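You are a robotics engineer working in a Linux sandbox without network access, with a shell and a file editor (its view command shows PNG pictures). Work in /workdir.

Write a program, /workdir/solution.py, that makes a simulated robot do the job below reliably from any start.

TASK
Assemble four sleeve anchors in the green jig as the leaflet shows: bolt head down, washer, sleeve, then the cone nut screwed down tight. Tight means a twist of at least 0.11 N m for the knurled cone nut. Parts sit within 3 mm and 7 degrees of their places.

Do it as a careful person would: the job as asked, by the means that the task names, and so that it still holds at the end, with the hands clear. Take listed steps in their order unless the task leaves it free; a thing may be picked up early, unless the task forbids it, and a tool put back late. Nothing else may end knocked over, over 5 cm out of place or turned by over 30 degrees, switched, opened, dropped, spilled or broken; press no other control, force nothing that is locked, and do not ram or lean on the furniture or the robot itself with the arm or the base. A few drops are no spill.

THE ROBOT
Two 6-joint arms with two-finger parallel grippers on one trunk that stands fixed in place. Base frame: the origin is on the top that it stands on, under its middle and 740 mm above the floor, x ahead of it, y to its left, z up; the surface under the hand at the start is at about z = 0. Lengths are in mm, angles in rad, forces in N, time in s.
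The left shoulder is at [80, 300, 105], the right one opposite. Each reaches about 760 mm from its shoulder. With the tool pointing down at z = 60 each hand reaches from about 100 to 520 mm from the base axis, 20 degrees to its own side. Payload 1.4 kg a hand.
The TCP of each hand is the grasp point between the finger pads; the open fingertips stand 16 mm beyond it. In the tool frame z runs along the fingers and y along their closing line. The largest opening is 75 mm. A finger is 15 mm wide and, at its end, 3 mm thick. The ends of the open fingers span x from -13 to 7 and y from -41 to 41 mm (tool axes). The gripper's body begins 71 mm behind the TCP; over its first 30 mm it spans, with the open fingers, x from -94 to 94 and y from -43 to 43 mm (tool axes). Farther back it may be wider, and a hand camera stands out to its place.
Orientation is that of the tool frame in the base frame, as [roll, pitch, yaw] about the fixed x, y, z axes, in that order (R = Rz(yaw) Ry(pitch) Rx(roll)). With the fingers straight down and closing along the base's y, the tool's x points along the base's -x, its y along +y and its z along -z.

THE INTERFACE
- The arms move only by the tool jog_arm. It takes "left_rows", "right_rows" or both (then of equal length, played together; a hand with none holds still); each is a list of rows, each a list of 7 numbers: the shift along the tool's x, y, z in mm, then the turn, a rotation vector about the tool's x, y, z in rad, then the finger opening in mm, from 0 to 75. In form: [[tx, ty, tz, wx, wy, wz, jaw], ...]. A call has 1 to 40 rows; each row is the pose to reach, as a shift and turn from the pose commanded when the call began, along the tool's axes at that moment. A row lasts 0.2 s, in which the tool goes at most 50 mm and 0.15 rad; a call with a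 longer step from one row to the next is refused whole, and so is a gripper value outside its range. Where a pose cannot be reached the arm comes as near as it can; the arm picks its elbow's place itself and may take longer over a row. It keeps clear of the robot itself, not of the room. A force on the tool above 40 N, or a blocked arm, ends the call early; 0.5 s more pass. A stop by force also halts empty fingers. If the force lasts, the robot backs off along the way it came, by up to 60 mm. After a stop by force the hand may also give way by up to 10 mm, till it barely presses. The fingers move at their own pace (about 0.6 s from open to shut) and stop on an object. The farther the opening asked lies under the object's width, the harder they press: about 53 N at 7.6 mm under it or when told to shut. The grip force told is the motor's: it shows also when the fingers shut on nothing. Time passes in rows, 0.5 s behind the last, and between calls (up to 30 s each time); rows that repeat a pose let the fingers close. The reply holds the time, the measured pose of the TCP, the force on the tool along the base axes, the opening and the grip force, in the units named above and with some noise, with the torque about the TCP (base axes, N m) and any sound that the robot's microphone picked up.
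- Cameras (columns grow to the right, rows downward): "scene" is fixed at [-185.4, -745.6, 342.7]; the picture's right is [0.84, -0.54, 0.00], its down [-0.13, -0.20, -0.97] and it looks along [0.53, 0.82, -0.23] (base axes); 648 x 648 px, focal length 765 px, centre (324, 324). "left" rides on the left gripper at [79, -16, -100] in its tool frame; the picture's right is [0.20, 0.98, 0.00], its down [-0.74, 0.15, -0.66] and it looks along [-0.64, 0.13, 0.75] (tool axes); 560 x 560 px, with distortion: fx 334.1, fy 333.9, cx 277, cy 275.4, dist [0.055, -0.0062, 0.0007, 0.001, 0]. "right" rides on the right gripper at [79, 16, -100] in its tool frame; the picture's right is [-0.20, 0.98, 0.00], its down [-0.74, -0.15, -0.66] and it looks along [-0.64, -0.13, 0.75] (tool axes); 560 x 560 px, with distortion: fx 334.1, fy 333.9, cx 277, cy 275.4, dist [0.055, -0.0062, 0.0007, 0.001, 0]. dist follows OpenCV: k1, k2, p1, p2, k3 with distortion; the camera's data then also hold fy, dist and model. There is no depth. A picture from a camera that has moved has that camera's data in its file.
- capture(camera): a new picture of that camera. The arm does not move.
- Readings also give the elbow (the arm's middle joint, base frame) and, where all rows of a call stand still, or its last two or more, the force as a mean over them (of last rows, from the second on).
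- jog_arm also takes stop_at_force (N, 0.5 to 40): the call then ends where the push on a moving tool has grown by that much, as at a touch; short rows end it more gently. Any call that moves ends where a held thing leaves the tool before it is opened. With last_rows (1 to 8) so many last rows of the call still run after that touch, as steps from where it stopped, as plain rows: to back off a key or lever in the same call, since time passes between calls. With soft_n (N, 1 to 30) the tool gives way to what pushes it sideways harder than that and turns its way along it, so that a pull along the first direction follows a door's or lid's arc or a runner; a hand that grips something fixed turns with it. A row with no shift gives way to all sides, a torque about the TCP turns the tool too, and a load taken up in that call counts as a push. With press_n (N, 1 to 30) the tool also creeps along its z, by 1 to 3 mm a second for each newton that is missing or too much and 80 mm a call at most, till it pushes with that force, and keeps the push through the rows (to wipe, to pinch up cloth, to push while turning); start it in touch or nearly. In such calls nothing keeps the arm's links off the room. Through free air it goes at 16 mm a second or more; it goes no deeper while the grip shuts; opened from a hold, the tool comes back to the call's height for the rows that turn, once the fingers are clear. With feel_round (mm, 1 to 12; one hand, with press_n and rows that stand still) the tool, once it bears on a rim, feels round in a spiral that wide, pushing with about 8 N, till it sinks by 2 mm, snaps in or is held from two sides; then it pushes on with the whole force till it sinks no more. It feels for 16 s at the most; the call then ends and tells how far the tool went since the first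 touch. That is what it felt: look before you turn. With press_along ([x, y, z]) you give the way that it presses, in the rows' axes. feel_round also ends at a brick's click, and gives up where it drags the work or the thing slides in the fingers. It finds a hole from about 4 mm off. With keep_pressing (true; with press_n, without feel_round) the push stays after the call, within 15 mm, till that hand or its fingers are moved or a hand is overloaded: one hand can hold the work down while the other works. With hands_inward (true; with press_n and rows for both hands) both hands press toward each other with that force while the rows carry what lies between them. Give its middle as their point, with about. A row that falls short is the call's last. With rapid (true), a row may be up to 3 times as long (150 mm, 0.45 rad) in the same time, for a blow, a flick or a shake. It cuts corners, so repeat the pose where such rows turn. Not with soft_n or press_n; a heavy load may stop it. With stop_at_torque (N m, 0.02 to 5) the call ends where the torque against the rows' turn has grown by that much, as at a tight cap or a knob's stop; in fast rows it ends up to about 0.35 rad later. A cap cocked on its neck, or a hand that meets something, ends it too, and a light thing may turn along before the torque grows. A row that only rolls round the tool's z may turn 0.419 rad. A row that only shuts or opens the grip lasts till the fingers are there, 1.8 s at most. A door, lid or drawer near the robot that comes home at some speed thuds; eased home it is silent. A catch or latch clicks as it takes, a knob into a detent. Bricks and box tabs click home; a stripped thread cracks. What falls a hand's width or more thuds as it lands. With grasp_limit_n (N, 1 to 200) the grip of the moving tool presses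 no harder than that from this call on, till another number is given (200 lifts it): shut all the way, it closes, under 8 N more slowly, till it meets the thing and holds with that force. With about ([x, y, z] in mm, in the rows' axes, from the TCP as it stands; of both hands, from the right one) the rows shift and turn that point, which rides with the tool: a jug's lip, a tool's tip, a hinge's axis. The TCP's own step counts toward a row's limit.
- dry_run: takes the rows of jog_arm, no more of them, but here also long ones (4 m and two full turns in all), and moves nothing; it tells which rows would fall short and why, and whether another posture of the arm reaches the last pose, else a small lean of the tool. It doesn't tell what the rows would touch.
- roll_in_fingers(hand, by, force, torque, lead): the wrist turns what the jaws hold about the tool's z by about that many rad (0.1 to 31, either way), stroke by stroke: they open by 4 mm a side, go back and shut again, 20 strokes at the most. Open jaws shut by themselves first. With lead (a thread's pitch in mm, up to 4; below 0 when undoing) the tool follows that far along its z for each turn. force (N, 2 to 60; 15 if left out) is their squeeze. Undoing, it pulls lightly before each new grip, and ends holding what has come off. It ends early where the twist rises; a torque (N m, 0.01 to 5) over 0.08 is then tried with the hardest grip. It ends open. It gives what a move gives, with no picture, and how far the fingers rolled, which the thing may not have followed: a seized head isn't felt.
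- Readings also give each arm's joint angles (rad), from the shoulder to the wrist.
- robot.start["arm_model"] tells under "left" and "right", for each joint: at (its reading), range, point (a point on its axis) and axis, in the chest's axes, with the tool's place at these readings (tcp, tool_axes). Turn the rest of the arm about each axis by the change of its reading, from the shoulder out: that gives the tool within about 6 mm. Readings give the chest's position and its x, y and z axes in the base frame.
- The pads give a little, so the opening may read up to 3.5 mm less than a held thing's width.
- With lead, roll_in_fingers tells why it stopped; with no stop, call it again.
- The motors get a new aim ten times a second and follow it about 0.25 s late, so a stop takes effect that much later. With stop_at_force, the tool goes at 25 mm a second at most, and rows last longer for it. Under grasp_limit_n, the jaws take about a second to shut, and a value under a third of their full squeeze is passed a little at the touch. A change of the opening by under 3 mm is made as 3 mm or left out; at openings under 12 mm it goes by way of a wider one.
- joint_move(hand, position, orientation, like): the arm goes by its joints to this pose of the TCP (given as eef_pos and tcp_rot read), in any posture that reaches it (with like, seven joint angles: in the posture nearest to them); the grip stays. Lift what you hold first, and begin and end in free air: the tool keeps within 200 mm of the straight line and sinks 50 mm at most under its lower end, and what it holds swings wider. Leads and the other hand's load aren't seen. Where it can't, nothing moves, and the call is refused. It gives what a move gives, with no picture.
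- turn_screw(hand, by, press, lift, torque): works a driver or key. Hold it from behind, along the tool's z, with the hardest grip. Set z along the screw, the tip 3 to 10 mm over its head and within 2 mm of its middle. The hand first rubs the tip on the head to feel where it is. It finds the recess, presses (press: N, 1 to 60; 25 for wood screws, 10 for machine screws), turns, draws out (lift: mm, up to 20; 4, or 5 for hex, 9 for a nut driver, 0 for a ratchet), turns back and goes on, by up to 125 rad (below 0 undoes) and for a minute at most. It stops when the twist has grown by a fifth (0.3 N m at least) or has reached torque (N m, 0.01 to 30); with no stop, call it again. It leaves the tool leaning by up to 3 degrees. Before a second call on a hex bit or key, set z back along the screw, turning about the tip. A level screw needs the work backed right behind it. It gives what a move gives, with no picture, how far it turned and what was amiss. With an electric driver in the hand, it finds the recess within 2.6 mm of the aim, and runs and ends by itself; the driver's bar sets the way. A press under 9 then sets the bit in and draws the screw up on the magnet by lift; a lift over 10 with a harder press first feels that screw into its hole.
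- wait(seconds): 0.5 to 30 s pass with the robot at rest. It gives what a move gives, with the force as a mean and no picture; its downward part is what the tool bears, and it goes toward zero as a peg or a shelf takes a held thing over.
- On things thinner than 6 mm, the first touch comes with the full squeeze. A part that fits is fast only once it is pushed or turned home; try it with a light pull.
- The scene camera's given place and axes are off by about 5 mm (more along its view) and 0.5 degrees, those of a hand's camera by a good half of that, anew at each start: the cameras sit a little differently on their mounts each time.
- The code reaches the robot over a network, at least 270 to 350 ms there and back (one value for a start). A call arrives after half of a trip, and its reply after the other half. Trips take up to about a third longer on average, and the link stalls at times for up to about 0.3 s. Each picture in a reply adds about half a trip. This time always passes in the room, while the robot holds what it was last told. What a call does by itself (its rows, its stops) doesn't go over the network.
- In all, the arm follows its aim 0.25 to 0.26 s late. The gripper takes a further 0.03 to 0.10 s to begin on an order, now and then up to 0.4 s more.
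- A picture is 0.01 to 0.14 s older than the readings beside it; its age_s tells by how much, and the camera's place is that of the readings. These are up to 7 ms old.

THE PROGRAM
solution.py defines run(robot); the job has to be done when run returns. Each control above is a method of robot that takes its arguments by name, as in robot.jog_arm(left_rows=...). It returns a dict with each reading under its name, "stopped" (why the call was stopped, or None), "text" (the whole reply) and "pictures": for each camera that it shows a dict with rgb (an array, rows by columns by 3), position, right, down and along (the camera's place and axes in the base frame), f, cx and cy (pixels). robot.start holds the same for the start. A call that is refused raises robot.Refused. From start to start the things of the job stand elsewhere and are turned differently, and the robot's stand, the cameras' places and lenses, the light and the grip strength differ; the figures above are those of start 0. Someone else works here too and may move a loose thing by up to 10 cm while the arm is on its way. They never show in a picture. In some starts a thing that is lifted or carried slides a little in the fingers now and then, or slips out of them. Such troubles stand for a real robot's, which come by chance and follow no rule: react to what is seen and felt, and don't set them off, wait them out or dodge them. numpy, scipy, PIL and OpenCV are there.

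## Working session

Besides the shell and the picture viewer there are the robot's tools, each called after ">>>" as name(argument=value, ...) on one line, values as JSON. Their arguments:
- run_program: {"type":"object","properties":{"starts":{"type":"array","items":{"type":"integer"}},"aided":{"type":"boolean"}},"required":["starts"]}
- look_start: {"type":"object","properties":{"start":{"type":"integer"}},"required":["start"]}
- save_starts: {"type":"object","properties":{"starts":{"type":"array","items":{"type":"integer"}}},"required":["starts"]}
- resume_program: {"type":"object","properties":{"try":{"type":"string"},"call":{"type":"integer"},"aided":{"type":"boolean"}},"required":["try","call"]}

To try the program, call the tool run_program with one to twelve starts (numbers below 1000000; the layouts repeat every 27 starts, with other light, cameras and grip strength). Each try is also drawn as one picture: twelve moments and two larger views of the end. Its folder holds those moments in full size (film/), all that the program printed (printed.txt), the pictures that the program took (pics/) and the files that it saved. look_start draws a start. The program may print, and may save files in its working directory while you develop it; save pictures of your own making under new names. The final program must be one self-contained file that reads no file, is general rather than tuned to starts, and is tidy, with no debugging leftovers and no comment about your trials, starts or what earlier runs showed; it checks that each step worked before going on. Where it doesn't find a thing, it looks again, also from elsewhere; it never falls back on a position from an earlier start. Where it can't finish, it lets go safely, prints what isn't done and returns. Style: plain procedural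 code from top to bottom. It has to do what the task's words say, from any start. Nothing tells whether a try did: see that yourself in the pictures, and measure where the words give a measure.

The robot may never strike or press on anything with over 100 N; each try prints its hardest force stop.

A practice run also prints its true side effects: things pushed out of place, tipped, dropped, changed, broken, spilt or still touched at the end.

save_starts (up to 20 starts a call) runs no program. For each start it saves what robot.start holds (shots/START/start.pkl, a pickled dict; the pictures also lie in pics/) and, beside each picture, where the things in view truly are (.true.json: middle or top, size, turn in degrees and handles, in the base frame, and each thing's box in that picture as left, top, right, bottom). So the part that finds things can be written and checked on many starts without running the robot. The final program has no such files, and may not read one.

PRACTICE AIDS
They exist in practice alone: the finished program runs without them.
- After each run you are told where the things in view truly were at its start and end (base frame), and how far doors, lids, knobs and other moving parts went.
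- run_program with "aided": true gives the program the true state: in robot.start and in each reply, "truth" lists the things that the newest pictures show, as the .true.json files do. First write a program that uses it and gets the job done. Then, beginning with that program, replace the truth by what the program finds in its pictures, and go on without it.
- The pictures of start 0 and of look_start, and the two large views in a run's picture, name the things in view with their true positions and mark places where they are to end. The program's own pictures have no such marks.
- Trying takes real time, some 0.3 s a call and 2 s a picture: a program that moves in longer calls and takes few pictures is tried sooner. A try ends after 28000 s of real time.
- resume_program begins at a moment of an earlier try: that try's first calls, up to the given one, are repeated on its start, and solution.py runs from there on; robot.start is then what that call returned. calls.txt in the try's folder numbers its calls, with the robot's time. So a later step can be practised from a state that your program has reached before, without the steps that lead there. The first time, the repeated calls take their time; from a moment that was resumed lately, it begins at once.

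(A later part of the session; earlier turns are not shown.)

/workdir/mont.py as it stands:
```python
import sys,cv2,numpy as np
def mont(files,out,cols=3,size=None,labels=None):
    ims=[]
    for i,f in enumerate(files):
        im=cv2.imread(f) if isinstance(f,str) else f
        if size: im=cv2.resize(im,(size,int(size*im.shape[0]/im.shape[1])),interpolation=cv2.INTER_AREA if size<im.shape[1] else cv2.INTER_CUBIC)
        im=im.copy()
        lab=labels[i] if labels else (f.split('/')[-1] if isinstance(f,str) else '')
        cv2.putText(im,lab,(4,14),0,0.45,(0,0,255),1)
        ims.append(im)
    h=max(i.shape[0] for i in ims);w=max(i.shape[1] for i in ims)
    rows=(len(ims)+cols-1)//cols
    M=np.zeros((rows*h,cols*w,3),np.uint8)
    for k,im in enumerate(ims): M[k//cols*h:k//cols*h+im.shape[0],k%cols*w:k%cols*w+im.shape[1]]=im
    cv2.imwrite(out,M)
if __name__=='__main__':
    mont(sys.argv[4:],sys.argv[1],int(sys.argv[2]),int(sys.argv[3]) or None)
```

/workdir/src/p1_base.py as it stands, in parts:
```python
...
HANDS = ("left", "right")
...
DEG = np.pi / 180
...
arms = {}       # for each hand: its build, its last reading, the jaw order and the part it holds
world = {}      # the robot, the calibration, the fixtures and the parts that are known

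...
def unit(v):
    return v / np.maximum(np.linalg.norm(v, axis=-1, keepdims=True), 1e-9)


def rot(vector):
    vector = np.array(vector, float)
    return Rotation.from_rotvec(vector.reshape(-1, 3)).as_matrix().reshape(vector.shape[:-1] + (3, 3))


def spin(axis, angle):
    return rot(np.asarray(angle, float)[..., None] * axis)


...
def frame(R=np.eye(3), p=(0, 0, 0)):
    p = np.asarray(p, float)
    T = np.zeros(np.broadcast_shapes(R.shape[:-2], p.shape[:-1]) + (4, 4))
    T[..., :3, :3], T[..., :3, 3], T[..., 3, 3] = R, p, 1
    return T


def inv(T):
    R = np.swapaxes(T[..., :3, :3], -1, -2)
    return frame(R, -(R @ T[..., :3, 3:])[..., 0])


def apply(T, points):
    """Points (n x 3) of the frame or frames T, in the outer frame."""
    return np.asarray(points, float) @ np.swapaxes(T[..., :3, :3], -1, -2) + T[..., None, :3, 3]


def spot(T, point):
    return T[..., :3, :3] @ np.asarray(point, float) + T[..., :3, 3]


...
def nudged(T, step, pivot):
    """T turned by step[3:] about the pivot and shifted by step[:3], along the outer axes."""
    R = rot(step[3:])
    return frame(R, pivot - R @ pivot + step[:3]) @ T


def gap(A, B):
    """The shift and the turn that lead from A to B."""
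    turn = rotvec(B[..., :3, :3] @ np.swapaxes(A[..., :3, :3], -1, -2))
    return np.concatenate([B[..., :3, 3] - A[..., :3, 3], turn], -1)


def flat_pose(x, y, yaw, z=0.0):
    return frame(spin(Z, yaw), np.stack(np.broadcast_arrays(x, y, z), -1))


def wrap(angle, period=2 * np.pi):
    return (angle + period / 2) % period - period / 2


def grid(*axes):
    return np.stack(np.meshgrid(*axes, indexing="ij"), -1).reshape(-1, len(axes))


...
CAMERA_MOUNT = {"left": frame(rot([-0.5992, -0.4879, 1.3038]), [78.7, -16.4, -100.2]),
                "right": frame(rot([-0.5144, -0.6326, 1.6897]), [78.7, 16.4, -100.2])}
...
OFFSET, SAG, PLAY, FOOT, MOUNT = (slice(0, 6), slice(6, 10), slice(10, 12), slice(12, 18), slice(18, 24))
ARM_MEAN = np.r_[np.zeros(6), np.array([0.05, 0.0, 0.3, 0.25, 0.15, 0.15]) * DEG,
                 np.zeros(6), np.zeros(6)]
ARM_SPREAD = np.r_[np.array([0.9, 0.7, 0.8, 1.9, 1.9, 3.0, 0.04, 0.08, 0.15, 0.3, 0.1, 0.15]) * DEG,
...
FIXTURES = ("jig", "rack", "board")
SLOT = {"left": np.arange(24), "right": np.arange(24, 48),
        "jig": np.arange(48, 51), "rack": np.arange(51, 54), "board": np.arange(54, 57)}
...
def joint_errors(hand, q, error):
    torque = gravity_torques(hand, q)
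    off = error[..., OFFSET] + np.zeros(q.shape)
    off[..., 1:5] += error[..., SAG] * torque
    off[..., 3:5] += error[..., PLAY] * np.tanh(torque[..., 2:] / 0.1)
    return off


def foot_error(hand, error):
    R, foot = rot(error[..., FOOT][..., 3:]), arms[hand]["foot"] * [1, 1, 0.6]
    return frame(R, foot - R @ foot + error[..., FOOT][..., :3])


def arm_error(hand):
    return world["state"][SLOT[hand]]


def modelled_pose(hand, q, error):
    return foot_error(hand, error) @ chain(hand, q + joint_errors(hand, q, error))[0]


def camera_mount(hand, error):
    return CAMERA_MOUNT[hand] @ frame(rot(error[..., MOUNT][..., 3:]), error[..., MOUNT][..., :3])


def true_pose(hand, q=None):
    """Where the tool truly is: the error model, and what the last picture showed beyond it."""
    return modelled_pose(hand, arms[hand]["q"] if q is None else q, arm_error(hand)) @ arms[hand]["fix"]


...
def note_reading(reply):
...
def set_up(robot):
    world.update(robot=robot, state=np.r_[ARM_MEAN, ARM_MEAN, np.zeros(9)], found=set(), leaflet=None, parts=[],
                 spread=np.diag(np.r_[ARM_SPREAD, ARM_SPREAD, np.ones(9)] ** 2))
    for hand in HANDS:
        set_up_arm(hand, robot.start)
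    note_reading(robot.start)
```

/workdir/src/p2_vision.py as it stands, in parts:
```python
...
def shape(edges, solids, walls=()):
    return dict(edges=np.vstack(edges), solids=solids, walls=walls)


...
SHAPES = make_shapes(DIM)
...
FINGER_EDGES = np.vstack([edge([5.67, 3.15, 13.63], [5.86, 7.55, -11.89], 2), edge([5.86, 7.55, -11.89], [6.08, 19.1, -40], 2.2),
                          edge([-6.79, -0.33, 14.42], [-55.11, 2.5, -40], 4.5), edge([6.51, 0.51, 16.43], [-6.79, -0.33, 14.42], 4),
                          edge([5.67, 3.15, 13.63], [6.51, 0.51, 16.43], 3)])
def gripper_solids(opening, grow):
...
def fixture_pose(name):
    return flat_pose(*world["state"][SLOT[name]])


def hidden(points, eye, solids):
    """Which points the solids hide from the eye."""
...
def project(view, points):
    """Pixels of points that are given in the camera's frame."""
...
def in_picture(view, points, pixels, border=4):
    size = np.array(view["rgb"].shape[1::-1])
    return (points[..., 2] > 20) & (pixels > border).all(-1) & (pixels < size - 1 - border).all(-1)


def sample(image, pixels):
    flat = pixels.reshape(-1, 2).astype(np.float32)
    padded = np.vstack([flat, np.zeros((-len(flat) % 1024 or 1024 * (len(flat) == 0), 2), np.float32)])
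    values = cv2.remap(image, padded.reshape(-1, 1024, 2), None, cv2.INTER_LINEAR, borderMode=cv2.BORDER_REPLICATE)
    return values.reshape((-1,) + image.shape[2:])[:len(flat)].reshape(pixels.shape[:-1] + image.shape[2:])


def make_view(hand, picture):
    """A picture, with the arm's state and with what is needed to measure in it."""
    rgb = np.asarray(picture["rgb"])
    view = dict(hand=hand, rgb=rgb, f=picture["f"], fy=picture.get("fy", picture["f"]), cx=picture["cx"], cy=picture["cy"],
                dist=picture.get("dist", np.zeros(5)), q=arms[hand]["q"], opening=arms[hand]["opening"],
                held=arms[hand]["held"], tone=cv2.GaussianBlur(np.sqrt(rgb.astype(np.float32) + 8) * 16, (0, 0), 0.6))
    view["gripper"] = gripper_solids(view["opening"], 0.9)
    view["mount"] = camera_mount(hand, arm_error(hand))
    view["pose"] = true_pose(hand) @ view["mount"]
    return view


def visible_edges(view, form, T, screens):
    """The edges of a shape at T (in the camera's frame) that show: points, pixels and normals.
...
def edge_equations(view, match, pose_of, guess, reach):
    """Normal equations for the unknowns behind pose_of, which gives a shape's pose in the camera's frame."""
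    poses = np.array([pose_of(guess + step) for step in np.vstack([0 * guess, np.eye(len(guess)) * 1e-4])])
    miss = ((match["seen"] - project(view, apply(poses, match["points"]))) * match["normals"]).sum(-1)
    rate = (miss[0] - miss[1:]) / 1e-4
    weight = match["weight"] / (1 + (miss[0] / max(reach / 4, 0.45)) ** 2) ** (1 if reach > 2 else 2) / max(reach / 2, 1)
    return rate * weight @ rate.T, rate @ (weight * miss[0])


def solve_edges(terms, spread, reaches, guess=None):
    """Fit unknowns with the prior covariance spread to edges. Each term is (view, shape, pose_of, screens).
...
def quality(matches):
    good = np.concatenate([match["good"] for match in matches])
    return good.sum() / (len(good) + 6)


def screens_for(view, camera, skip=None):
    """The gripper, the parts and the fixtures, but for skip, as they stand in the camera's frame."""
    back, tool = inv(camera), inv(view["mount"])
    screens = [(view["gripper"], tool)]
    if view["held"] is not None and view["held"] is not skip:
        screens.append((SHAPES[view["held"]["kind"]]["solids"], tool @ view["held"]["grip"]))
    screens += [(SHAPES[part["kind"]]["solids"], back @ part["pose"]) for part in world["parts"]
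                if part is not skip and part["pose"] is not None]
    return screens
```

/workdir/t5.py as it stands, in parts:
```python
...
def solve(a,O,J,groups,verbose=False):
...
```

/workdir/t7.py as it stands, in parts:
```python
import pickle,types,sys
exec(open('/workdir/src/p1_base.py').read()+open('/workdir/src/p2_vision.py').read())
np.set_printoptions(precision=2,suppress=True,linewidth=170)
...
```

View /workdir/v/a.png

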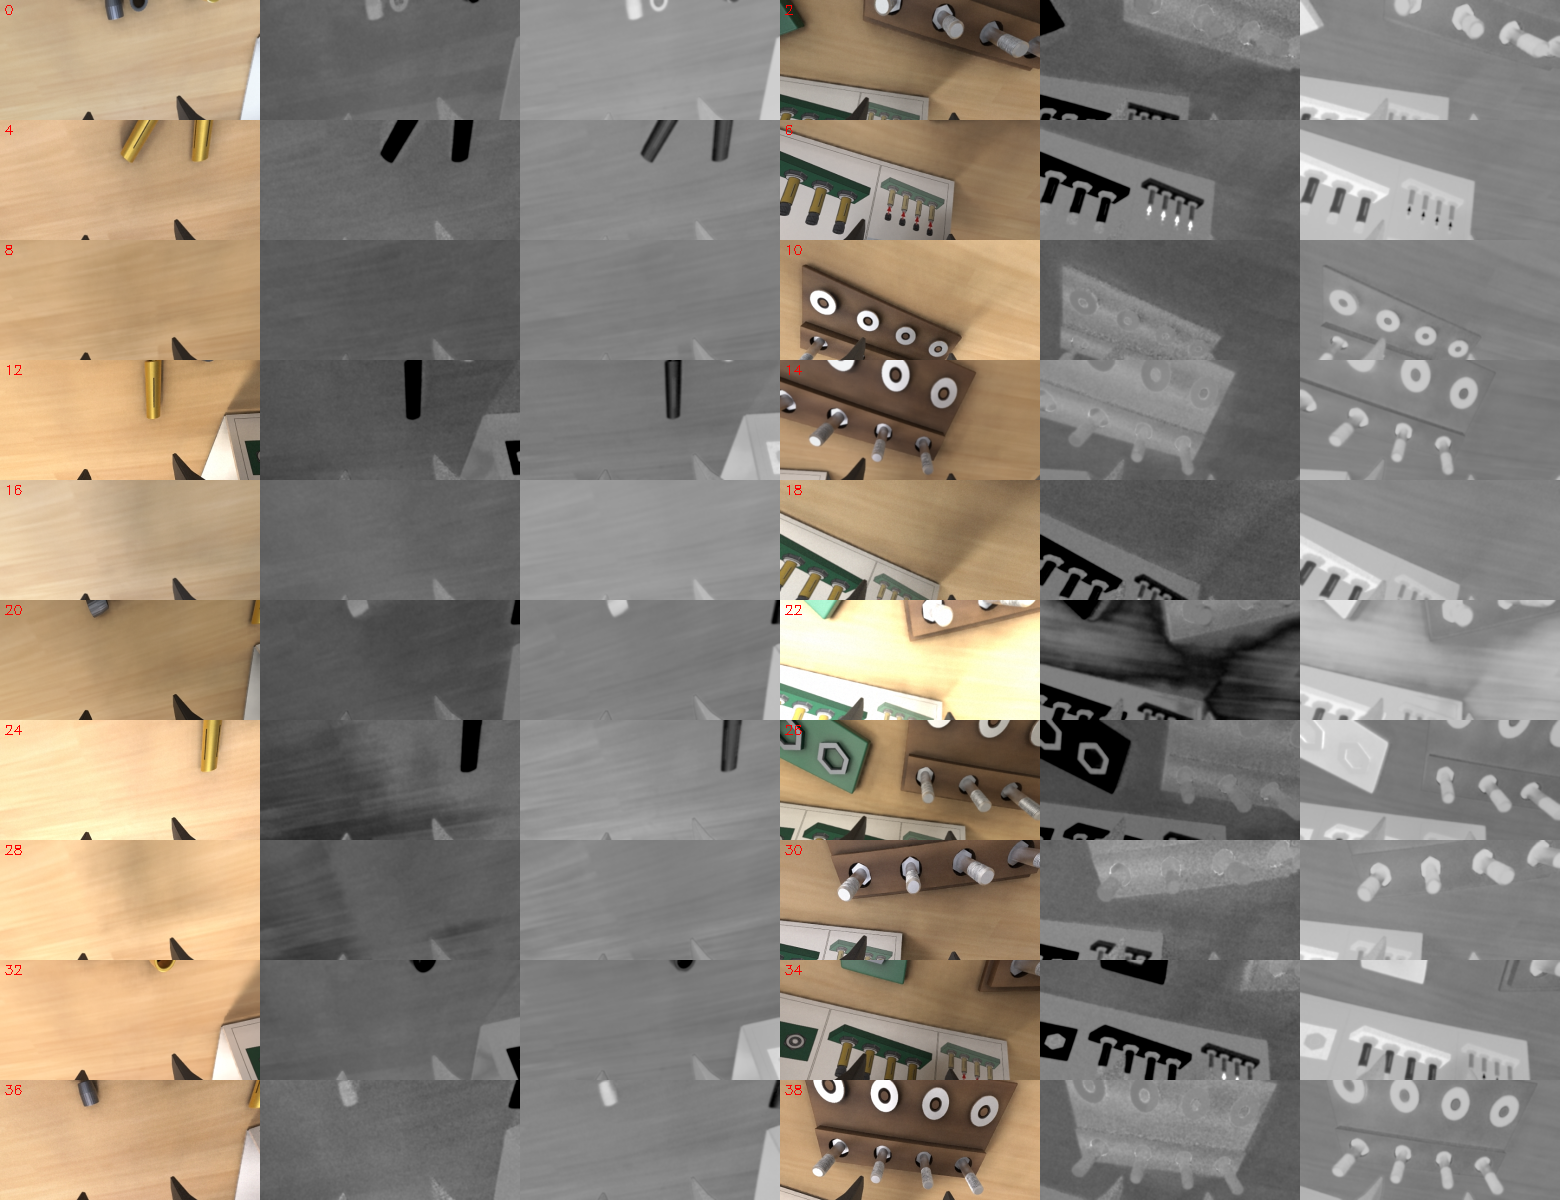

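```bash
cd /workdir; python - <<'E'
s=open('src/p1_base.py').read()
s=s.replace('''    R = rot(step[3:])
    return frame(R, pivot - R @ pivot + step[:3]) @ T
''','''    R = rot(step[..., 3:6])
    return frame(R, pivot - R @ pivot + step[..., :3]) @ T
''')
s=s.replace("ARM_MEAN = np.r_[np.zeros(6), np.array([0.05, 0.0, 0.3, 0.25, 0.15, 0.15]) * DEG,\n                 np.zeros(6), np.zeros(6)]","ARM_MEAN = np.r_[np.zeros(6), np.array([0.05, 0.0, 0.3, 0.25, 0.15, 0.15]) * DEG, np.zeros(12)]")
s=s.replace('''    R, foot = rot(error[..., FOOT][..., 3:]), arms[hand]["foot"] * [1, 1, 0.6]
    return frame(R, foot - R @ foot + error[..., FOOT][..., :3])
''','''    return nudged(np.eye(4), error[..., FOOT], arms[hand]["foot"] * [1, 1, 0.6])
''')
s=s.replace('''CAMERA_MOUNT[hand] @ frame(rot(error[..., MOUNT][..., 3:]), error[..., MOUNT][..., :3])''','''CAMERA_MOUNT[hand] @ nudged(np.eye(4), error[..., MOUNT], np.zeros(3))''')
s=s.replace('''    off = error[..., OFFSET] + np.zeros(q.shape)''','''    off = error[..., OFFSET] + np.zeros_like(q)''')
open('src/p1_base.py','w').write(s)
s=open('src/p2_vision.py').read()
s=s.replace('''    poses = np.array([pose_of(guess + step) for step in np.vstack([0 * guess, np.eye(len(guess)) * 1e-4])])
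''','''    poses = pose_of(guess + np.vstack([0 * guess, np.eye(len(guess)) * 1e-4]))
''')
s=s.replace('''    view["gripper"] = gripper_solids(view["opening"], 0.9)
    view["mount"] = camera_mount(hand, arm_error(hand))
    view["pose"] = true_pose(hand) @ view["mount"]
    return view
''','''    view["gripper"] = gripper_solids(view["opening"], 0.9)
    view["mount"] = camera_mount(hand, arm_error(hand))
    view["pose"] = true_pose(hand) @ view["mount"]
    return view
''')
open('src/p2_vision.py','w').write(s)
E
cat > src/p2b_locate.py <<'E'

# ---------------------------------------------------------------- calibration from pictures

JITTER = np.diag(np.r_[np.full(3, 0.3), np.full(3, 0.13 * DEG), np.full(9, 1e-4)] ** 2)
PLATES = {"jig": (210, 70, 20), "rack": (230, 120, 15), "board": (230, 120, 12)}


def absorb(rate, prior, step, posterior):
    """Kalman update from a fit whose unknowns depend on the calibration by rate."""
    gain = world["spread"] @ rate.T @ np.linalg.inv(prior)
    world["state"] = world["state"] + gain @ step
    spread = world["spread"] - gain @ (prior - posterior) @ gain.T
    world["spread"] = (spread + spread.T) / 2


def calibrate_mount(view):
    """Find how the camera sits on the gripper, from the outlines of the open fingers."""
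    hand, edges = view["hand"], []
    for sign in (1, -1):
        finger = (FINGER_EDGES + [0, view["opening"] / 2, 0, 0, 0, 0]) * [1, sign, 1, 1, sign, 1]
        inner_face_shows = view["opening"] / 2 - sign * CAMERA_MOUNT[hand][1, 3] > 20
        edges.append(finger[(FINGER_EDGES[:, 0] > 5) | inner_face_shows])
    form, slots = shape(edges, []), SLOT[hand][MOUNT]
    mount = camera_mount(hand, arm_error(hand))

    def pose_of(step):
        return inv(mount @ nudged(np.eye(4), step, np.zeros(3)))

    shifts = np.pad(grid(*[np.arange(-8, 8.1)] * 3), ((0, 0), (0, 3)))
    shifts = shifts[(np.abs(shifts[:, :3]) <= 3.5 * np.sqrt(np.diag(world["spread"]))[slots[:3]]).all(1)]
    guess = shifts[outline_scores(view, form, pose_of(shifts), pose_of(np.zeros(6)), []).argmax()]
    rate = np.eye(len(world["state"]))[slots]
    prior = rate @ world["spread"] @ rate.T + np.diag(np.r_[np.full(3, 0.15), np.full(3, 1e-4)] ** 2)
    step, posterior, matches = solve_edges([(view, form, pose_of, [])], prior, (3, 2, 1.6, 1.6), guess)
    if quality(matches) > 0.35:
        absorb(rate, prior, step, posterior)
    return quality(matches) > 0.35


def outline_scores(view, form, poses, typical, screens):
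    """How well the picture's edges follow a shape at each of many poses near the typical one."""
    if "slopes" not in view:
        soft = cv2.GaussianBlur(view["tone"], (0, 0), 1.2)
        view["slopes"] = [cv2.Sobel(soft, -1, *way) / 8 for way in ((1, 0), (0, 1))]
    points, _, normals = visible_edges(view, form, typical, screens)
    pixels = project(view, apply(poses, points))
    across = sum(sample(slope, pixels) * normal[:, None] for slope, normal in zip(view["slopes"], normals.T))
    return np.sqrt(np.linalg.norm(across, axis=-1)).sum(-1) / (len(points) + 6)


def modelled_camera(view, state):
    error = state[..., SLOT[view["hand"]]]
    return modelled_pose(view["hand"], view["q"], error) @ camera_mount(view["hand"], error)


def camera_prior(view):
    """The camera's pose by the calibration, and how its errors and the fixtures' depend on that."""
    count = len(world["state"])
    camera = modelled_camera(view, world["state"])
    rate = np.vstack([gap(camera, modelled_camera(view, world["state"] + np.eye(count) * 1e-5)).T / 1e-5, np.eye(count)[48:]])
    return camera, rate, rate @ world["spread"] @ rate.T + JITTER


def fixture_term(view, name, camera):
    place, slots = world["state"][SLOT[name]], SLOT[name] - 42

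    def pose_of(step):
        return inv(nudged(camera, step, camera[:3, 3])) @ flat_pose(*np.moveaxis(place + step[..., slots], -1, 0))

    return view, SHAPES[name], pose_of, screens_for(view, camera)


def reaches_from(pixels):
    widest = np.clip(pixels, 2.6, 14)
    return [*np.geomspace(widest, 1.6, int(np.log(widest / 1.6) / 0.45) + 2), 1.6]


def doubt_in_pixels(term, prior):
    """How far a term's edges may lie from where they are expected, or None if few of them show."""
    view, form, pose_of, screens = term
    points = visible_edges(view, form, pose_of(np.zeros(len(prior))), screens)[0]
    if len(points) < 25:
        return None
    steps = np.vstack([np.zeros(len(prior)), np.linalg.cholesky(prior).T * 1e-3])
    pixels = project(view, apply(pose_of(steps), points[::5]))
    return np.median(np.sqrt(((pixels[1:] - pixels[0]) ** 2).sum((0, 2)))) * 1e3


def free_pixels(view):
    """Where the gripper and what it holds leave the picture free."""
    if "free" not in view:
        rows, columns = view["rgb"].shape[:2]
        points = rays(view, grid(np.arange(2, columns, 4), np.arange(2, rows, 4))) * 400
        covered = np.zeros(len(points), bool)
        for solids, pose in screens_for(view, None):
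            covered |= hidden(apply(inv(pose), points), inv(pose)[:3, 3], solids)
        covered = cv2.dilate(covered.reshape(columns // 4, -1).T.astype(np.float32), np.ones((3, 3)))
        view["free"] = 1 - cv2.resize(covered, (columns, rows))
    return view["free"]


def rays(view, pixels):
    """The directions of pixels in the camera's frame."""
    K = np.array([[view["f"], 0, view["cx"]], [0, view["fy"], view["cy"]], [0, 0, 1]])
    flat = cv2.undistortPoints(np.array(pixels, float).reshape(-1, 1, 2), K, np.array(view["dist"], float))[:, 0]
    return unit(np.c_[flat, np.ones(len(flat))])


def colour_maps(view):
    """Logarithms: brightness, how green (as against purple), and how blue (as against orange)."""
    if "colours" not in view:
        red, green, blue = np.moveaxis(np.log(cv2.GaussianBlur(view["rgb"].astype(np.float32), (0, 0), 1.0) + 6), 2, 0)
        view["colours"] = np.dstack([(red + green + blue) / 3, 2 * green - red - blue, blue - red])
    return view["colours"]


def seen_at(view, camera, points):
    """The colours that the picture has at points of the room, and which of these show."""
    local = spot(inv(camera), 0 * X) + points @ camera[:3, :3]
    pixels = project(view, local)
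    return sample(colour_maps(view), pixels), in_picture(view, local, pixels, 1) & (sample(free_pixels(view), pixels) > 0.9)


def plate_guesses(view, name, camera):
    """The likeliest places (x, y, yaw) of a fixture, from a top view of the table."""
    length, width, height = PLATES[name]
    steps = np.arange(-420, 421, 3.0)
    points = np.c_[grid(steps, steps) + camera[:2, 3], np.full(len(steps) ** 2, height)]
    colours, shows = seen_at(view, camera, points)
    shows &= np.linalg.norm(points[:, :2] - camera[:2, 3], axis=1) < 1.7 * camera[2, 3]
    if world["leaflet"] is not None:
        shows &= spot(inv(world["leaflet"]), 0 * X)[0] + points @ world["leaflet"][:3, 0] < 0
    if shows.sum() < 500:
        return []
    bright, green, blue = (colours - np.median(colours[shows], axis=0)).T
    like = np.minimum(green / 0.15, blue / 0.15) if name == "jig" else np.minimum((-4 * green - 0.6 * bright) / 0.55, 2.5 - blue / 0.2)
    like = (np.clip(like - 1, -0.5, 0.5) * shows).reshape(len(steps), -1).astype(np.float32)
    cells, guesses = grid(*[np.arange(-147, 148, 3.0)] * 2), []
    for yaw in np.arange(0, np.pi, 4 * DEG):
        outside = (np.abs(cells @ spin(Z, yaw)[:2, :2]) - [length / 2, width / 2]).max(1).reshape(99, 99)
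        template = np.where(outside < 0, np.where(outside > -15, 1.5, 0.7), -1.0 * (outside < 15)).astype(np.float32)
        score = cv2.filter2D(np.maximum(like, 0), -1, template, borderType=cv2.BORDER_CONSTANT)
        score += cv2.filter2D(np.minimum(like, 0), -1, np.maximum(template, -0.25), borderType=cv2.BORDER_CONSTANT)
        guesses.append((score.max() * 18 / (length * width), *points[score.argmax(), :2], yaw))
    chosen = []
    for score, *place in sorted(guesses, reverse=True):
        if score > 0.3 and all(np.linalg.norm(np.subtract(place, other)[:2]) > 25 or abs(wrap(place[2] - other[2], np.pi)) > 0.25 for other in chosen):
            chosen.append(place)
    return [np.array(place) + [0, 0, turn] for place in chosen[:2] for turn in ((0,) if name == "jig" else (0, np.pi))]


def search_fixture(view, name, camera, prior):
    """Look for a fixture anywhere in the picture. Gives the unknowns of the best fit, or None."""
    slots, best, found = SLOT[name] - 42, 0.42, None
    loose = prior.copy()
    loose[slots], loose[:, slots] = 0, 0
    loose[slots, slots] = np.array([2000, 2000, 20]) ** 2
    term = fixture_term(view, name, camera)
    for place in plate_guesses(view, name, camera):
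        guess = np.zeros(len(prior))
        guess[slots] = place - world["state"][SLOT[name]]
        guess[slots[2]] = wrap(guess[slots[2]], np.pi if name == "jig" else 2 * np.pi)
        step, _, matches = solve_edges([term], loose, reaches_from(12), guess)
        points = matches[0]["points"][matches[0]["good"] > 0.5]
        world.setdefault("dbg", []).append((name, round(quality(matches), 2), len(points)))
        if quality(matches) > best and len(points) > 70 and np.ptp(points[:, 0]) > 0.85 * PLATES[name][0]:
            best, found = quality(matches), step
    return found


def locate(view, search=False):
    """Fit the camera and the fixtures to a picture, and correct the calibration by it.

    With search, fixtures that are unknown or not where they were are looked for all over the picture.
    """
    hand = view["hand"]
    view["mount"] = camera_mount(hand, arm_error(hand))
    camera, rate, prior = camera_prior(view)
    doubts = {name: doubt_in_pixels(fixture_term(view, name, camera), prior) for name in world["found"]}
    names = [name for name in FIXTURES if doubts.get(name) is not None and doubts[name] < 7]
    view["pose"], view["fixtures"], arms[hand]["fix"] = camera, [], np.eye(4)
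    view["missed"] = [name for name in doubts if doubts[name] is not None]
    guess, reaches = np.zeros(len(prior)), reaches_from(2.5 * max([doubts[name] for name in names] + [0]))
    fit = fit_fixtures(view, names, camera, prior, reaches, guess)
    for name in FIXTURES if search else ():
        if name not in fit["names"] and (name in view["missed"] or name not in world["found"] or name in world["unsure"]):
            step = search_fixture(view, name, camera, prior)
            if step is not None:
                slots = SLOT[name] - 42
                tried = fit_fixtures(view, [name], camera, prior, (3, 2, 1.6), step) if name in world["found"] else None
                if tried is None or not tried["names"] or tried["step"] @ np.linalg.solve(prior, tried["step"]) > 45:
                    place_fixture(name, world["state"][SLOT[name]] + step[slots])
                    camera, rate, prior = camera_prior(view)
                    step[slots] = 0
                else:
                    step = tried["step"]
                fit = fit_fixtures(view, fit["names"] + [name], camera, prior, reaches_from(6 if fit["names"] else 3), step)
    if fit["names"]:
        absorb(rate, prior, fit["step"], fit["posterior"])
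        view.update(pose=nudged(camera, fit["step"], camera[:3, 3]), mount=camera_mount(hand, arm_error(hand)), fixtures=fit["names"])
        view["missed"] = [name for name in view["missed"] if name not in fit["names"]]
        arms[hand]["fix"] = inv(modelled_pose(hand, view["q"], arm_error(hand))) @ view["pose"] @ inv(view["mount"])
    return fit


def fit_fixtures(view, names, camera, prior, reaches, guess):
    """Fit the named fixtures together, leaving out those that the picture doesn't bear out."""
    while names:
        step, posterior, matches = solve_edges([fixture_term(view, name, camera) for name in names], prior, reaches, guess)
        qualities = [quality([match]) for match in matches]
        if min(qualities) > 0.3:
            return dict(names=names, step=step, posterior=posterior, qualities=qualities, matches=matches)
        names = [name for name, value in zip(names, qualities) if value > min(qualities)]
    return dict(names=[])


def place_fixture(name, place):
    slots = SLOT[name]
    world["state"][slots] = place
    world["spread"][slots], world["spread"][:, slots] = 0, 0
    world["spread"][slots, slots] = np.array([60, 60, 0.5]) ** 2
    world["found"].add(name)
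E
python - <<'E'
s=open('/workdir/src/p2_vision.py').read()
s=s.replace('''    back, tool = inv(camera), inv(view["mount"])
''','''    tool = inv(view["mount"])
''').replace('''    screens += [(SHAPES[part["kind"]]["solids"], back @ part["pose"]) for part in world["parts"]
                if part is not skip and part["pose"] is not None]
''','''    if camera is not None:
        screens += [(SHAPES[part["kind"]]["solids"], inv(camera) @ part["pose"]) for part in world["parts"]
                    if part is not skip and part["pose"] is not None]
''')
open('/workdir/src/p2_vision.py','w').write(s)
s=open('/workdir/src/p1_base.py').read()
s=s.replace('found=set(), leaflet','found=set(), unsure=set(), leaflet')
open('/workdir/src/p1_base.py','w').write(s)
E
cat > dev.py <<'E'
import pickle,types,sys,time,glob
for _f in ['p1_base','p2_vision','p2b_locate','p2c_parts','p3_motion']:
    try: _s=open(f'/workdir/src/{_f}.py').read()
    except FileNotFoundError: continue
    exec(compile(_s,_f,'exec'))
from mont import mont
np.set_printoptions(precision=2,suppress=True,linewidth=190)
def load(run):
    st,L=pickle.load(open(f'/workdir/runs/{run}/log.pkl','rb'));out=[]
    for i,(n,k,r,prev) in enumerate(L):
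        if n=='capture': out.append(dict(r['pictures'][k['camera']],hand=k['camera'],read=prev,truth=r.get('truth'),i=i))
    return st,L,out
def drawv(view,sets,zoom=2,box=None):
    im=cv2.resize(view['rgb'][...,::-1],None,fx=zoom,fy=zoom,interpolation=cv2.INTER_CUBIC)
    for uv,col in sets:
        for u in uv: cv2.circle(im,tuple(int(round(((x+.5)*zoom-.5)*8)) for x in u),6,col,-1,cv2.LINE_AA,3)
    if box is not None: im=im[max(box[1],0)*zoom:box[3]*zoom,max(box[0],0)*zoom:box[2]*zoom]
    return im
def overlay(view,zoom=2,box=(0,0,560,300)):
    sets=[];cam=view['pose']
    for n in world['found']: sets.append((visible_edges(view,SHAPES[n],inv(cam)@fixture_pose(n),screens_for(view,cam))[1],(0,0,255) if n in view.get('fixtures',[]) else (255,0,255)))
    for p in world['parts']:
        if p['pose'] is not None: sets.append((visible_edges(view,SHAPES[p['kind']],inv(cam)@p['pose'],screens_for(view,cam,p))[1],(255,0,0)))
    return drawv(view,sets,zoom,box)
E
cat > t9.py <<'E'
from dev import *
st,L,P=load('006_start12')
set_up(types.SimpleNamespace(start=st))
for h in HANDS: print(calibrate_mount(make_view(h,st['pictures'][h])),arm_error(h)[MOUNT])
ims=[]
for i in list(range(16,50)):
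    p=P[i];note_reading(p['read']);v=make_view(p['hand'],p);t=time.process_time();world['dbg']=[]
    f=locate(v,True)
    print(i,f['names'],np.round(f.get('qualities',[]),2),v['missed'],(f['step'][:6]*[1,1,1,57,57,57]) if f['names'] else '',world['dbg'],round(time.process_time()-t,2))
    if i in(16,19,26,30,33,41): ims.append(overlay(v))
print(world['state'][48:]*([1,1,57.3]*3))
mont(ims,'v/a.png',2,800)
E
python t9.py
```

```text
True [ 2.02 -0.93  0.48  0.    0.   -0.  ]
True [-0.34  3.13  1.72  0.   -0.   -0.  ]
16 ['rack'] [0.52] [] [-3.35 -4.69 -0.95 -2.2   1.22  0.88] [('rack', np.float64(0.23), 61), ('rack', np.float64(0.49), 145), ('board', np.float64(0.35), 96), ('board', np.float64(0.39), 98)] 1.16
17 ['rack'] [0.62] [] [-1.21 -1.25 -0.33  0.3  -0.45 -0.28] [] 0.71
18 ['rack'] [0.48] [] [ 4.16  0.17  0.92  0.75 -0.72 -1.93] [] 0.71
19 ['rack'] [0.56] [] [-0.14  1.32  0.1   0.27 -0.26  0.08] [('board', np.float64(0.31), 57), ('board', np.float64(0.36), 67)] 0.76
20 ['rack'] [0.39] [] [-1.12  0.58 -0.22 -0.22  0.13 -0.37] [('board', np.float64(0.54), 104), ('board', np.float64(0.59), 124)] 0.78
21 ['rack'] [0.48] [] [-1.15  0.56 -0.46  0.96 -0.05 -0.42] [('board', np.float64(0.4), 115), ('board', np.float64(0.38), 108), ('board', np.float64(0.21), 34), ('board', np.float64(0.24), 49)] 0.8
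22 ['rack'] [0.53] [] [-0.46  0.43  0.51 -0.23 -0.03 -0.42] [('board', np.float64(0.3), 50), ('board', np.float64(0.32), 55)] 0.75
23 ['rack', 'board'] [0.64 0.66] [] [ 0.13 -0.2  -0.21 -0.05  0.16  0.03] [('board', np.float64(0.64), 145), ('board', np.float64(0.65), 144)] 0.75
24 ['rack'] [0.47] ['board'] [-0.03  0.05  0.16  0.05 -0.04 -0.06] [] 0.69
25 ['rack', 'board', 'jig'] [0.57 0.58 0.49] [] [ 0.72  0.63 -0.21 -0.09  0.07  0.01] [('jig', np.float64(0.54), 135)] 0.45
26 ['rack', 'board'] [0.51 0.38] [] [ 0.1   0.15 -0.07  0.12 -0.04  0.02] [] 0.03
27 ['rack', 'board'] [0.35 0.4 ] [] [-0.13  0.25 -0.08 -0.1   0.1  -0.09] [] 0.03
28 ['jig', 'rack', 'board'] [0.5  0.58 0.47] [] [-0.27  0.24  0.01 -0.03 -0.06 -0.02] [] 0.04
29 ['jig', 'rack', 'board'] [0.46 0.58 0.54] [] [ 0.21  0.11 -0.5   0.04  0.    0.12] [] 0.05
30 [] [] []  [] 0.0
31 [] [] []  [] 0.0
32 [] [] []  [] 0.0
33 [] [] ['jig']  [] 0.36
34 [] [] ['jig']  [('jig', np.float64(0.37), 106), ('jig', np.float64(0.41), 90)] 0.44
35 [] [] ['jig', 'board', 'rack']  [('jig', np.float64(0.42), 123), ('jig', np.float64(0.4), 130)] 1.09
36 [] [] []  [] 0.01
37 [] [] []  [] 0.0
38 [] [] ['jig']  [] 0.33
39 [] [] ['jig']  [] 0.34
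40 [] [] ['jig']  [] 0.34
41 [] [] ['jig']  [] 0.34
42 [] [] []  [] 0.0
43 [] [] ['jig']  [] 0.36
44 [] [] []  [] 0.0
45 [] [] []  [] 0.0
46 [] [] []  [] 0.0
47 [] [] []  [] 0.0
48 [] [] []  [] 0.0
49 [] [] []  [] 0.0
[182.86  25.07  -4.15 264.73 274.29 -86.67 264.73 274.32 -86.67]
```

```bash
cd /workdir; cat > t10.py <<'E'
from dev import *
st,L,P5=load('005_start12');_,_,P=load('006_start12')
set_up(types.SimpleNamespace(start=st))
for h in HANDS: calibrate_mount(make_view(h,st['pictures'][h]))
import json
tr={}
for p in P+P5:
    for t in p['truth'] or []: tr[(t['name'],tuple(t['centre']))]=t
for t in tr.values():
    n={'anchor jig':'jig','hex bolt board':'rack','sleeve board':'board'}.get(t['name'])
    if n:
        print(t);place_fixture(n,np.r_[t['centre'][:2],np.radians(t['yaw'])]);s=SLOT[n];world['spread'][s,s]=np.array([.4,.4,.006])**2
views=[]
for rnd in range(2):
  for p in P5[::3]+P[16:50]:
    note_reading(p['read']);v=make_view(p['hand'],p);world['dbg']=[]
    f=locate(v,rnd==0 and len(views)<30 and p['i']%2==0 or True)
    if rnd: print(p['hand'],f['names'],np.round(f.get('qualities',[]),2),v['missed'],(f['step'][:6]*[1,1,1,57,57,57]) if f['names'] else '');views.append(v)
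  print(world['state'][48:]*([1,1,57.3]*3))
for h in HANDS:print(arm_error(h)*np.r_[[57.3]*12,1,1,1,[57.3]*3,1,1,1,[57.3]*3])
pickle.dump((world['state'],world['spread'],views,list(tr.values())),open('v/dim_in.pkl','wb'))
mont([overlay(views[i],3,(60,0,500,280)) for i in(-34,-28,-20,-9)],'v/a.png',2,900)
E
python t10.py | awk 'NR<6 || NR%3==0 || NR>62'
```

```text
{'name': 'anchor jig', 'centre': [193.0, 25.0, 14.0], 'size': [210.0, 70.0, 28.0], 'yaw': 177.0, 'tilt': 0, 'foot_top_z': [0.0, 28.0]}
[ 192.99   24.99  177.04  266.77  274.03  -84.98  268.42  281.2  -265.19]
left ['jig', 'rack', 'board'] [0.82 0.47 0.37] [] [ 0.33  0.48 -0.24 -0.13 -0.07  0.13]
left ['jig'] [0.87] [] [ 0.38  0.21 -0.15  0.17 -0.09  0.02]
left ['jig', 'board'] [0.83 0.37] ['rack'] [-0.1   0.09 -0.19 -0.02  0.04 -0.22]
left ['jig', 'rack', 'board'] [0.87 0.33 0.41] [] [-0.42  0.2   0.15 -0.05  0.04 -0.13]
left ['jig'] [0.85] [] [-0.26 -0.09 -0.01 -0.03  0.12 -0.24]
left ['jig'] [0.92] [] [ 0.06 -0.02  0.06 -0.01 -0.01  0.09]
left ['jig', 'rack', 'board'] [0.78 0.48 0.37] [] [ 0.13  0.28 -0.29 -0.27 -0.04 -0.  ]
right ['jig', 'rack', 'board'] [0.88 0.47 0.42] [] [-0.39 -0.29  0.25 -0.    0.08  0.14]
right ['jig', 'rack', 'board'] [0.89 0.47 0.36] [] [ 0.17 -0.01  0.07  0.01 -0.06 -0.12]
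right ['jig', 'rack', 'board'] [0.88 0.44 0.46] [] [ 0.45  0.21 -0.16  0.05 -0.02  0.06]
right ['jig', 'rack', 'board'] [0.88 0.36 0.41] [] [ 0.01 -0.2  -0.09 -0.01  0.05  0.15]
left ['jig', 'rack', 'board'] [0.68 0.43 0.4 ] [] [-0.11  0.11 -0.05  0.02  0.04  0.15]
left ['jig', 'rack', 'board'] [0.74 0.45 0.34] [] [ 0.01 -0.05  0.07 -0.03 -0.04 -0.08]
left ['rack', 'board'] [0.45 0.51] [] [ 0.19 -0.02 -0.18  0.07 -0.06  0.2 ]
left ['jig', 'rack', 'board'] [0.87 0.41 0.31] [] [-0.16 -0.06 -0.26 -0.02  0.    0.19]
left ['jig', 'rack', 'board'] [0.86 0.54 0.4 ] [] [-0.14 -0.05  0.13 -0.02 -0.    0.03]
right [] [] [] 
right ['jig'] [0.34] ['rack'] [ 0.01 -0.   -0.01 -0.01 -0.   -0.01]
right [] [] [] 
right ['jig'] [0.81] [] [-0.07  0.01 -0.03 -0.01  0.03  0.05]
right ['rack', 'board'] [0.35 0.54] ['jig'] [-0.02  0.   -0.   -0.02  0.02  0.04]
right [] [] [] 
right [] [] [] 
[ 192.99   24.99  177.07  266.98  274.37  -85.    266.46  281.25 -445.08]
[-0.86  0.48  0.15  1.9  -1.71 -1.59  0.06 -0.01  0.31  0.28  0.1   0.18  5.93 -0.06 -3.21 -0.19 -1.33  0.03  2.11 -1.13  0.83 -0.05 -0.   -0.24]
[ 0.96  0.67  0.39 -1.9   1.09 -4.54 -0.   -0.07  0.22  0.16  0.15  0.19 -4.47  1.56  1.78 -0.67 -1.31  0.05 -0.56  2.98  1.3   0.1  -0.06 -0.15]
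```

View /workdir/v/a.png

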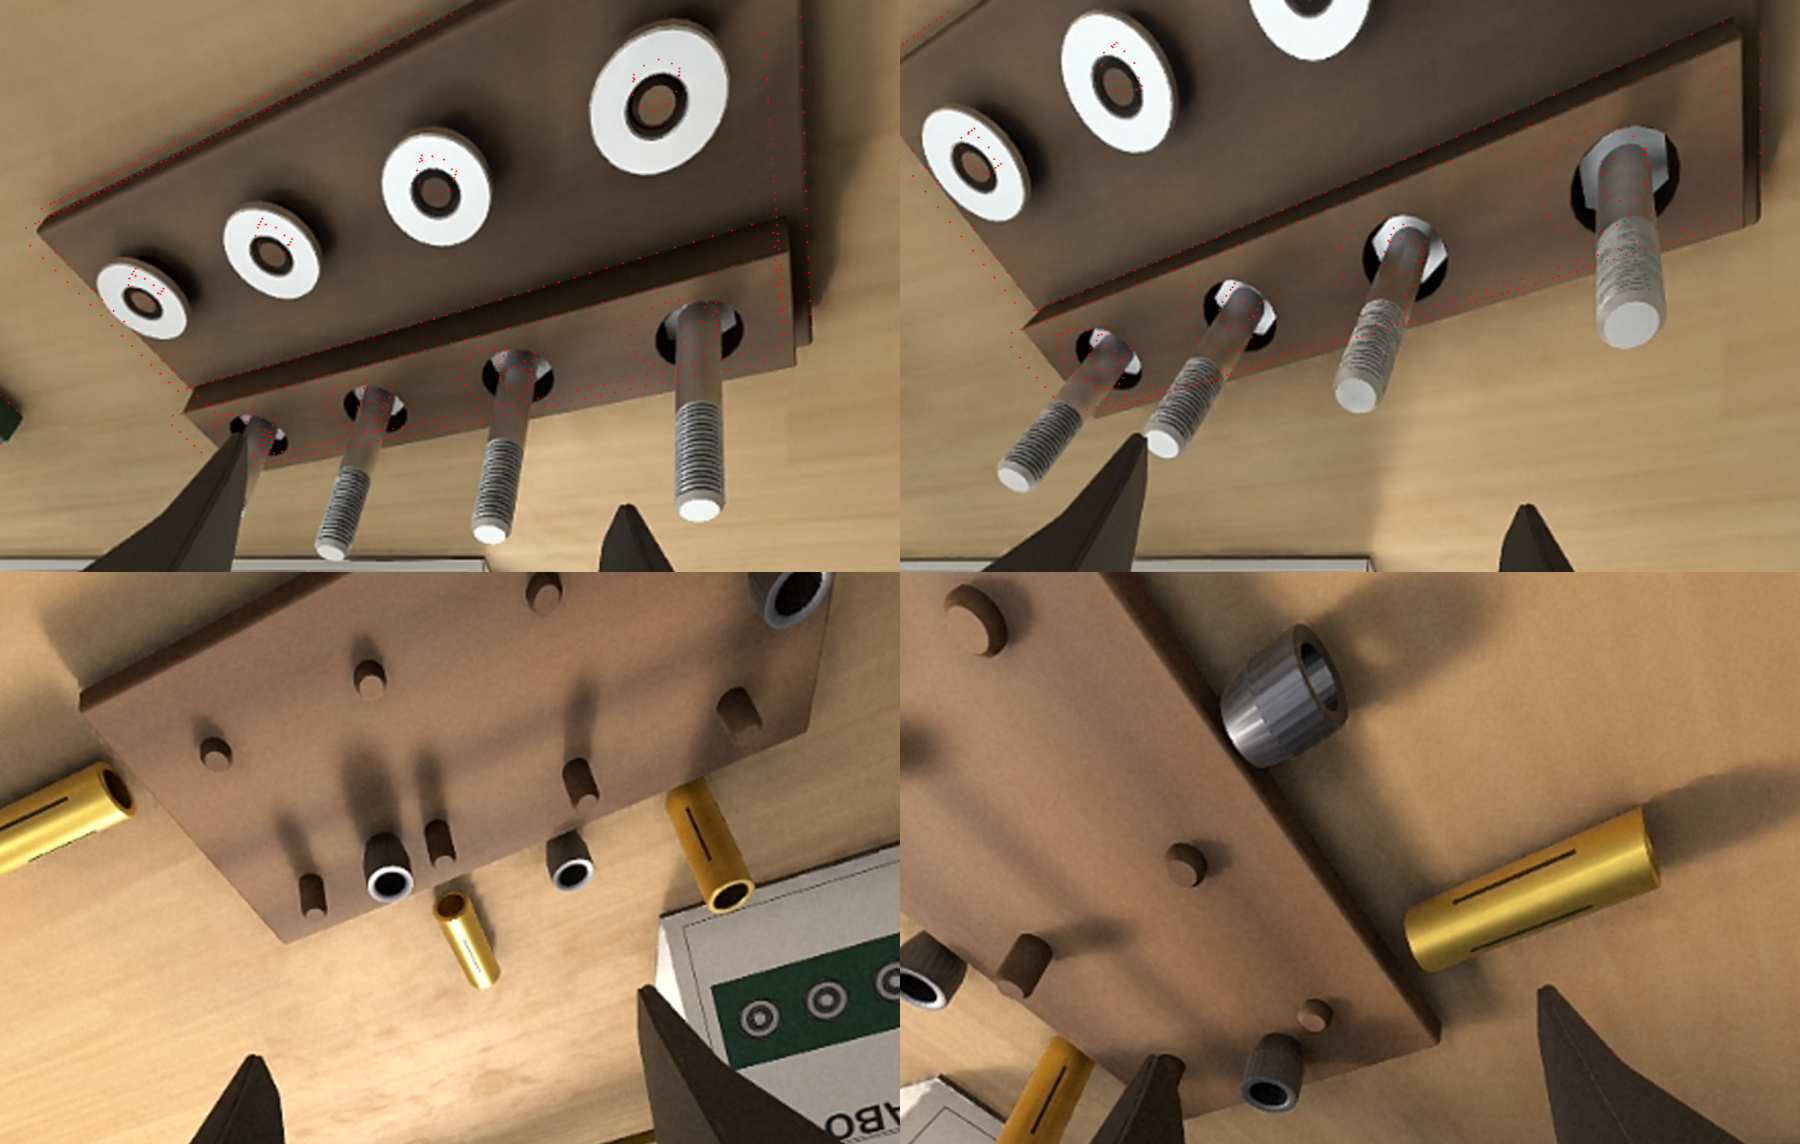

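```bash
cd /workdir; python - <<'E'
import json,glob
for s in (12,39,0,1,2,3):
  seen=set()
  for f in glob.glob(f'shots/{s}/pics/*.true.json'):
    d=json.load(open(f)); d=d if isinstance(d,list) else d.get('things',d)
    for t in d:
        if ('board' in t['name'] or 'leaf' in t['name']) and t['name'] not in seen: seen.add(t['name']);print(s,{k:v for k,v in t.items() if k!='box'})
E
```

```text
3 {'name': 'hex bolt board', 'centre': [225.0, 315.0, 14.0], 'size': [230.0, 120.0, 28.0], 'yaw': -75.0, 'tilt': 0, 'foot_top_z': [0.0, 28.0]}
3 {'name': 'sleeve board', 'centre': [210.0, -180.0, 15.0], 'size': [230.0, 120.0, 30.0], 'yaw': -90.0, 'tilt': 0, 'foot_top_z': [0.0, 30.0]}
```

```bash
cd /workdir; python - <<'E'
s=open('t10.py').read()
s=s.replace("views=[]\n","""place_fixture('rack',[271.3,281.4,np.radians(-85.7)]);s=SLOT['rack'];world['spread'][s,s]=np.array([.4,.4,.006])**2
views=[]
""").replace("locate(v,rnd==0 and len(views)<30 and p['i']%2==0 or True)","locate(v,rnd==0 and (p is P5[0] or p in [] or p['hand']=='right' and (p is P[30] or p is P[33] or 'rr' not in world)));world['rr' if p['hand']=='right' and f['names'] else 'x']=1")
s=s.replace(" or p in []","")
open('t10.py','w').write(s)
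s=open('src/p2b_locate.py').read()
s=s.replace('''    for place in plate_guesses(view, name, camera):
''','''    others = [world["state"][SLOT[other]][:2] for other in world["found"] if other != name]
    for place in plate_guesses(view, name, camera):
        if any(np.linalg.norm(place[:2] - other) < 70 for other in others):
            continue
''')
open('src/p2b_locate.py','w').write(s)
E
python t10.py | awk 'NR<3 || NR>29 && NR%2==0 || NR>62'
```

```text
{'name': 'anchor jig', 'centre': [193.0, 25.0, 14.0], 'size': [210.0, 70.0, 28.0], 'yaw': 177.0, 'tilt': 0, 'foot_top_z': [0.0, 28.0]}
[193.2   25.38 176.97 271.08 280.99 -85.75   0.     0.     0.  ]
left ['jig', 'rack'] [0.7  0.47] [] [ 0.01 -0.05 -0.26 -0.01  0.13  0.03]
left ['jig', 'rack'] [0.79 0.45] [] [ 0.13 -0.06  0.05  0.07 -0.13  0.01]
left ['rack'] [0.38] [] [-0.01 -0.17 -0.06 -0.14  0.01 -0.06]
left ['rack'] [0.47] [] [ 0.13  0.02 -0.25  0.12  0.01  0.02]
left ['rack'] [0.51] [] [ 0.04  0.02 -0.    0.06 -0.04 -0.04]
left ['rack'] [0.48] [] [ 0.09  0.01  0.04  0.04 -0.1  -0.05]
left ['jig', 'rack'] [0.85 0.5 ] [] [ 0.07 -0.13 -0.04  0.05  0.08 -0.05]
right [] [] [] 
right [] [] [] 
right ['jig', 'rack'] [0.41 0.32] [] [ 0.06  0.01  0.11  0.13 -0.05 -0.02]
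right [] [] [] 
right ['jig'] [0.67] [] [-0.05 -0.03 -0.01  0.01  0.03  0.04]
right ['jig'] [0.8] [] [-0.08  0.02 -0.12 -0.14  0.12  0.04]
right [] [] [] 
right [] [] [] 
right [] [] [] 
right [] [] [] 
right [] [] [] 
[193.2   25.39 176.94 271.08 280.98 -85.7    0.     0.     0.  ]
[-0.46  0.29 -0.    1.95 -1.7  -1.31  0.06  0.01  0.18  0.17  0.11  0.17  8.23  1.22 -1.93  0.34 -1.18  0.01  2.2  -1.22 -0.05 -0.17 -0.08 -0.2 ]
[ 0.78  0.22  0.39 -1.98  1.26 -4.55  0.06 -0.02  0.31  0.15  0.11  0.21 -5.37  3.21 -0.32 -0.16 -1.32  0.04 -0.34  3.45  1.22  0.2  -0.07 -0.15]
```

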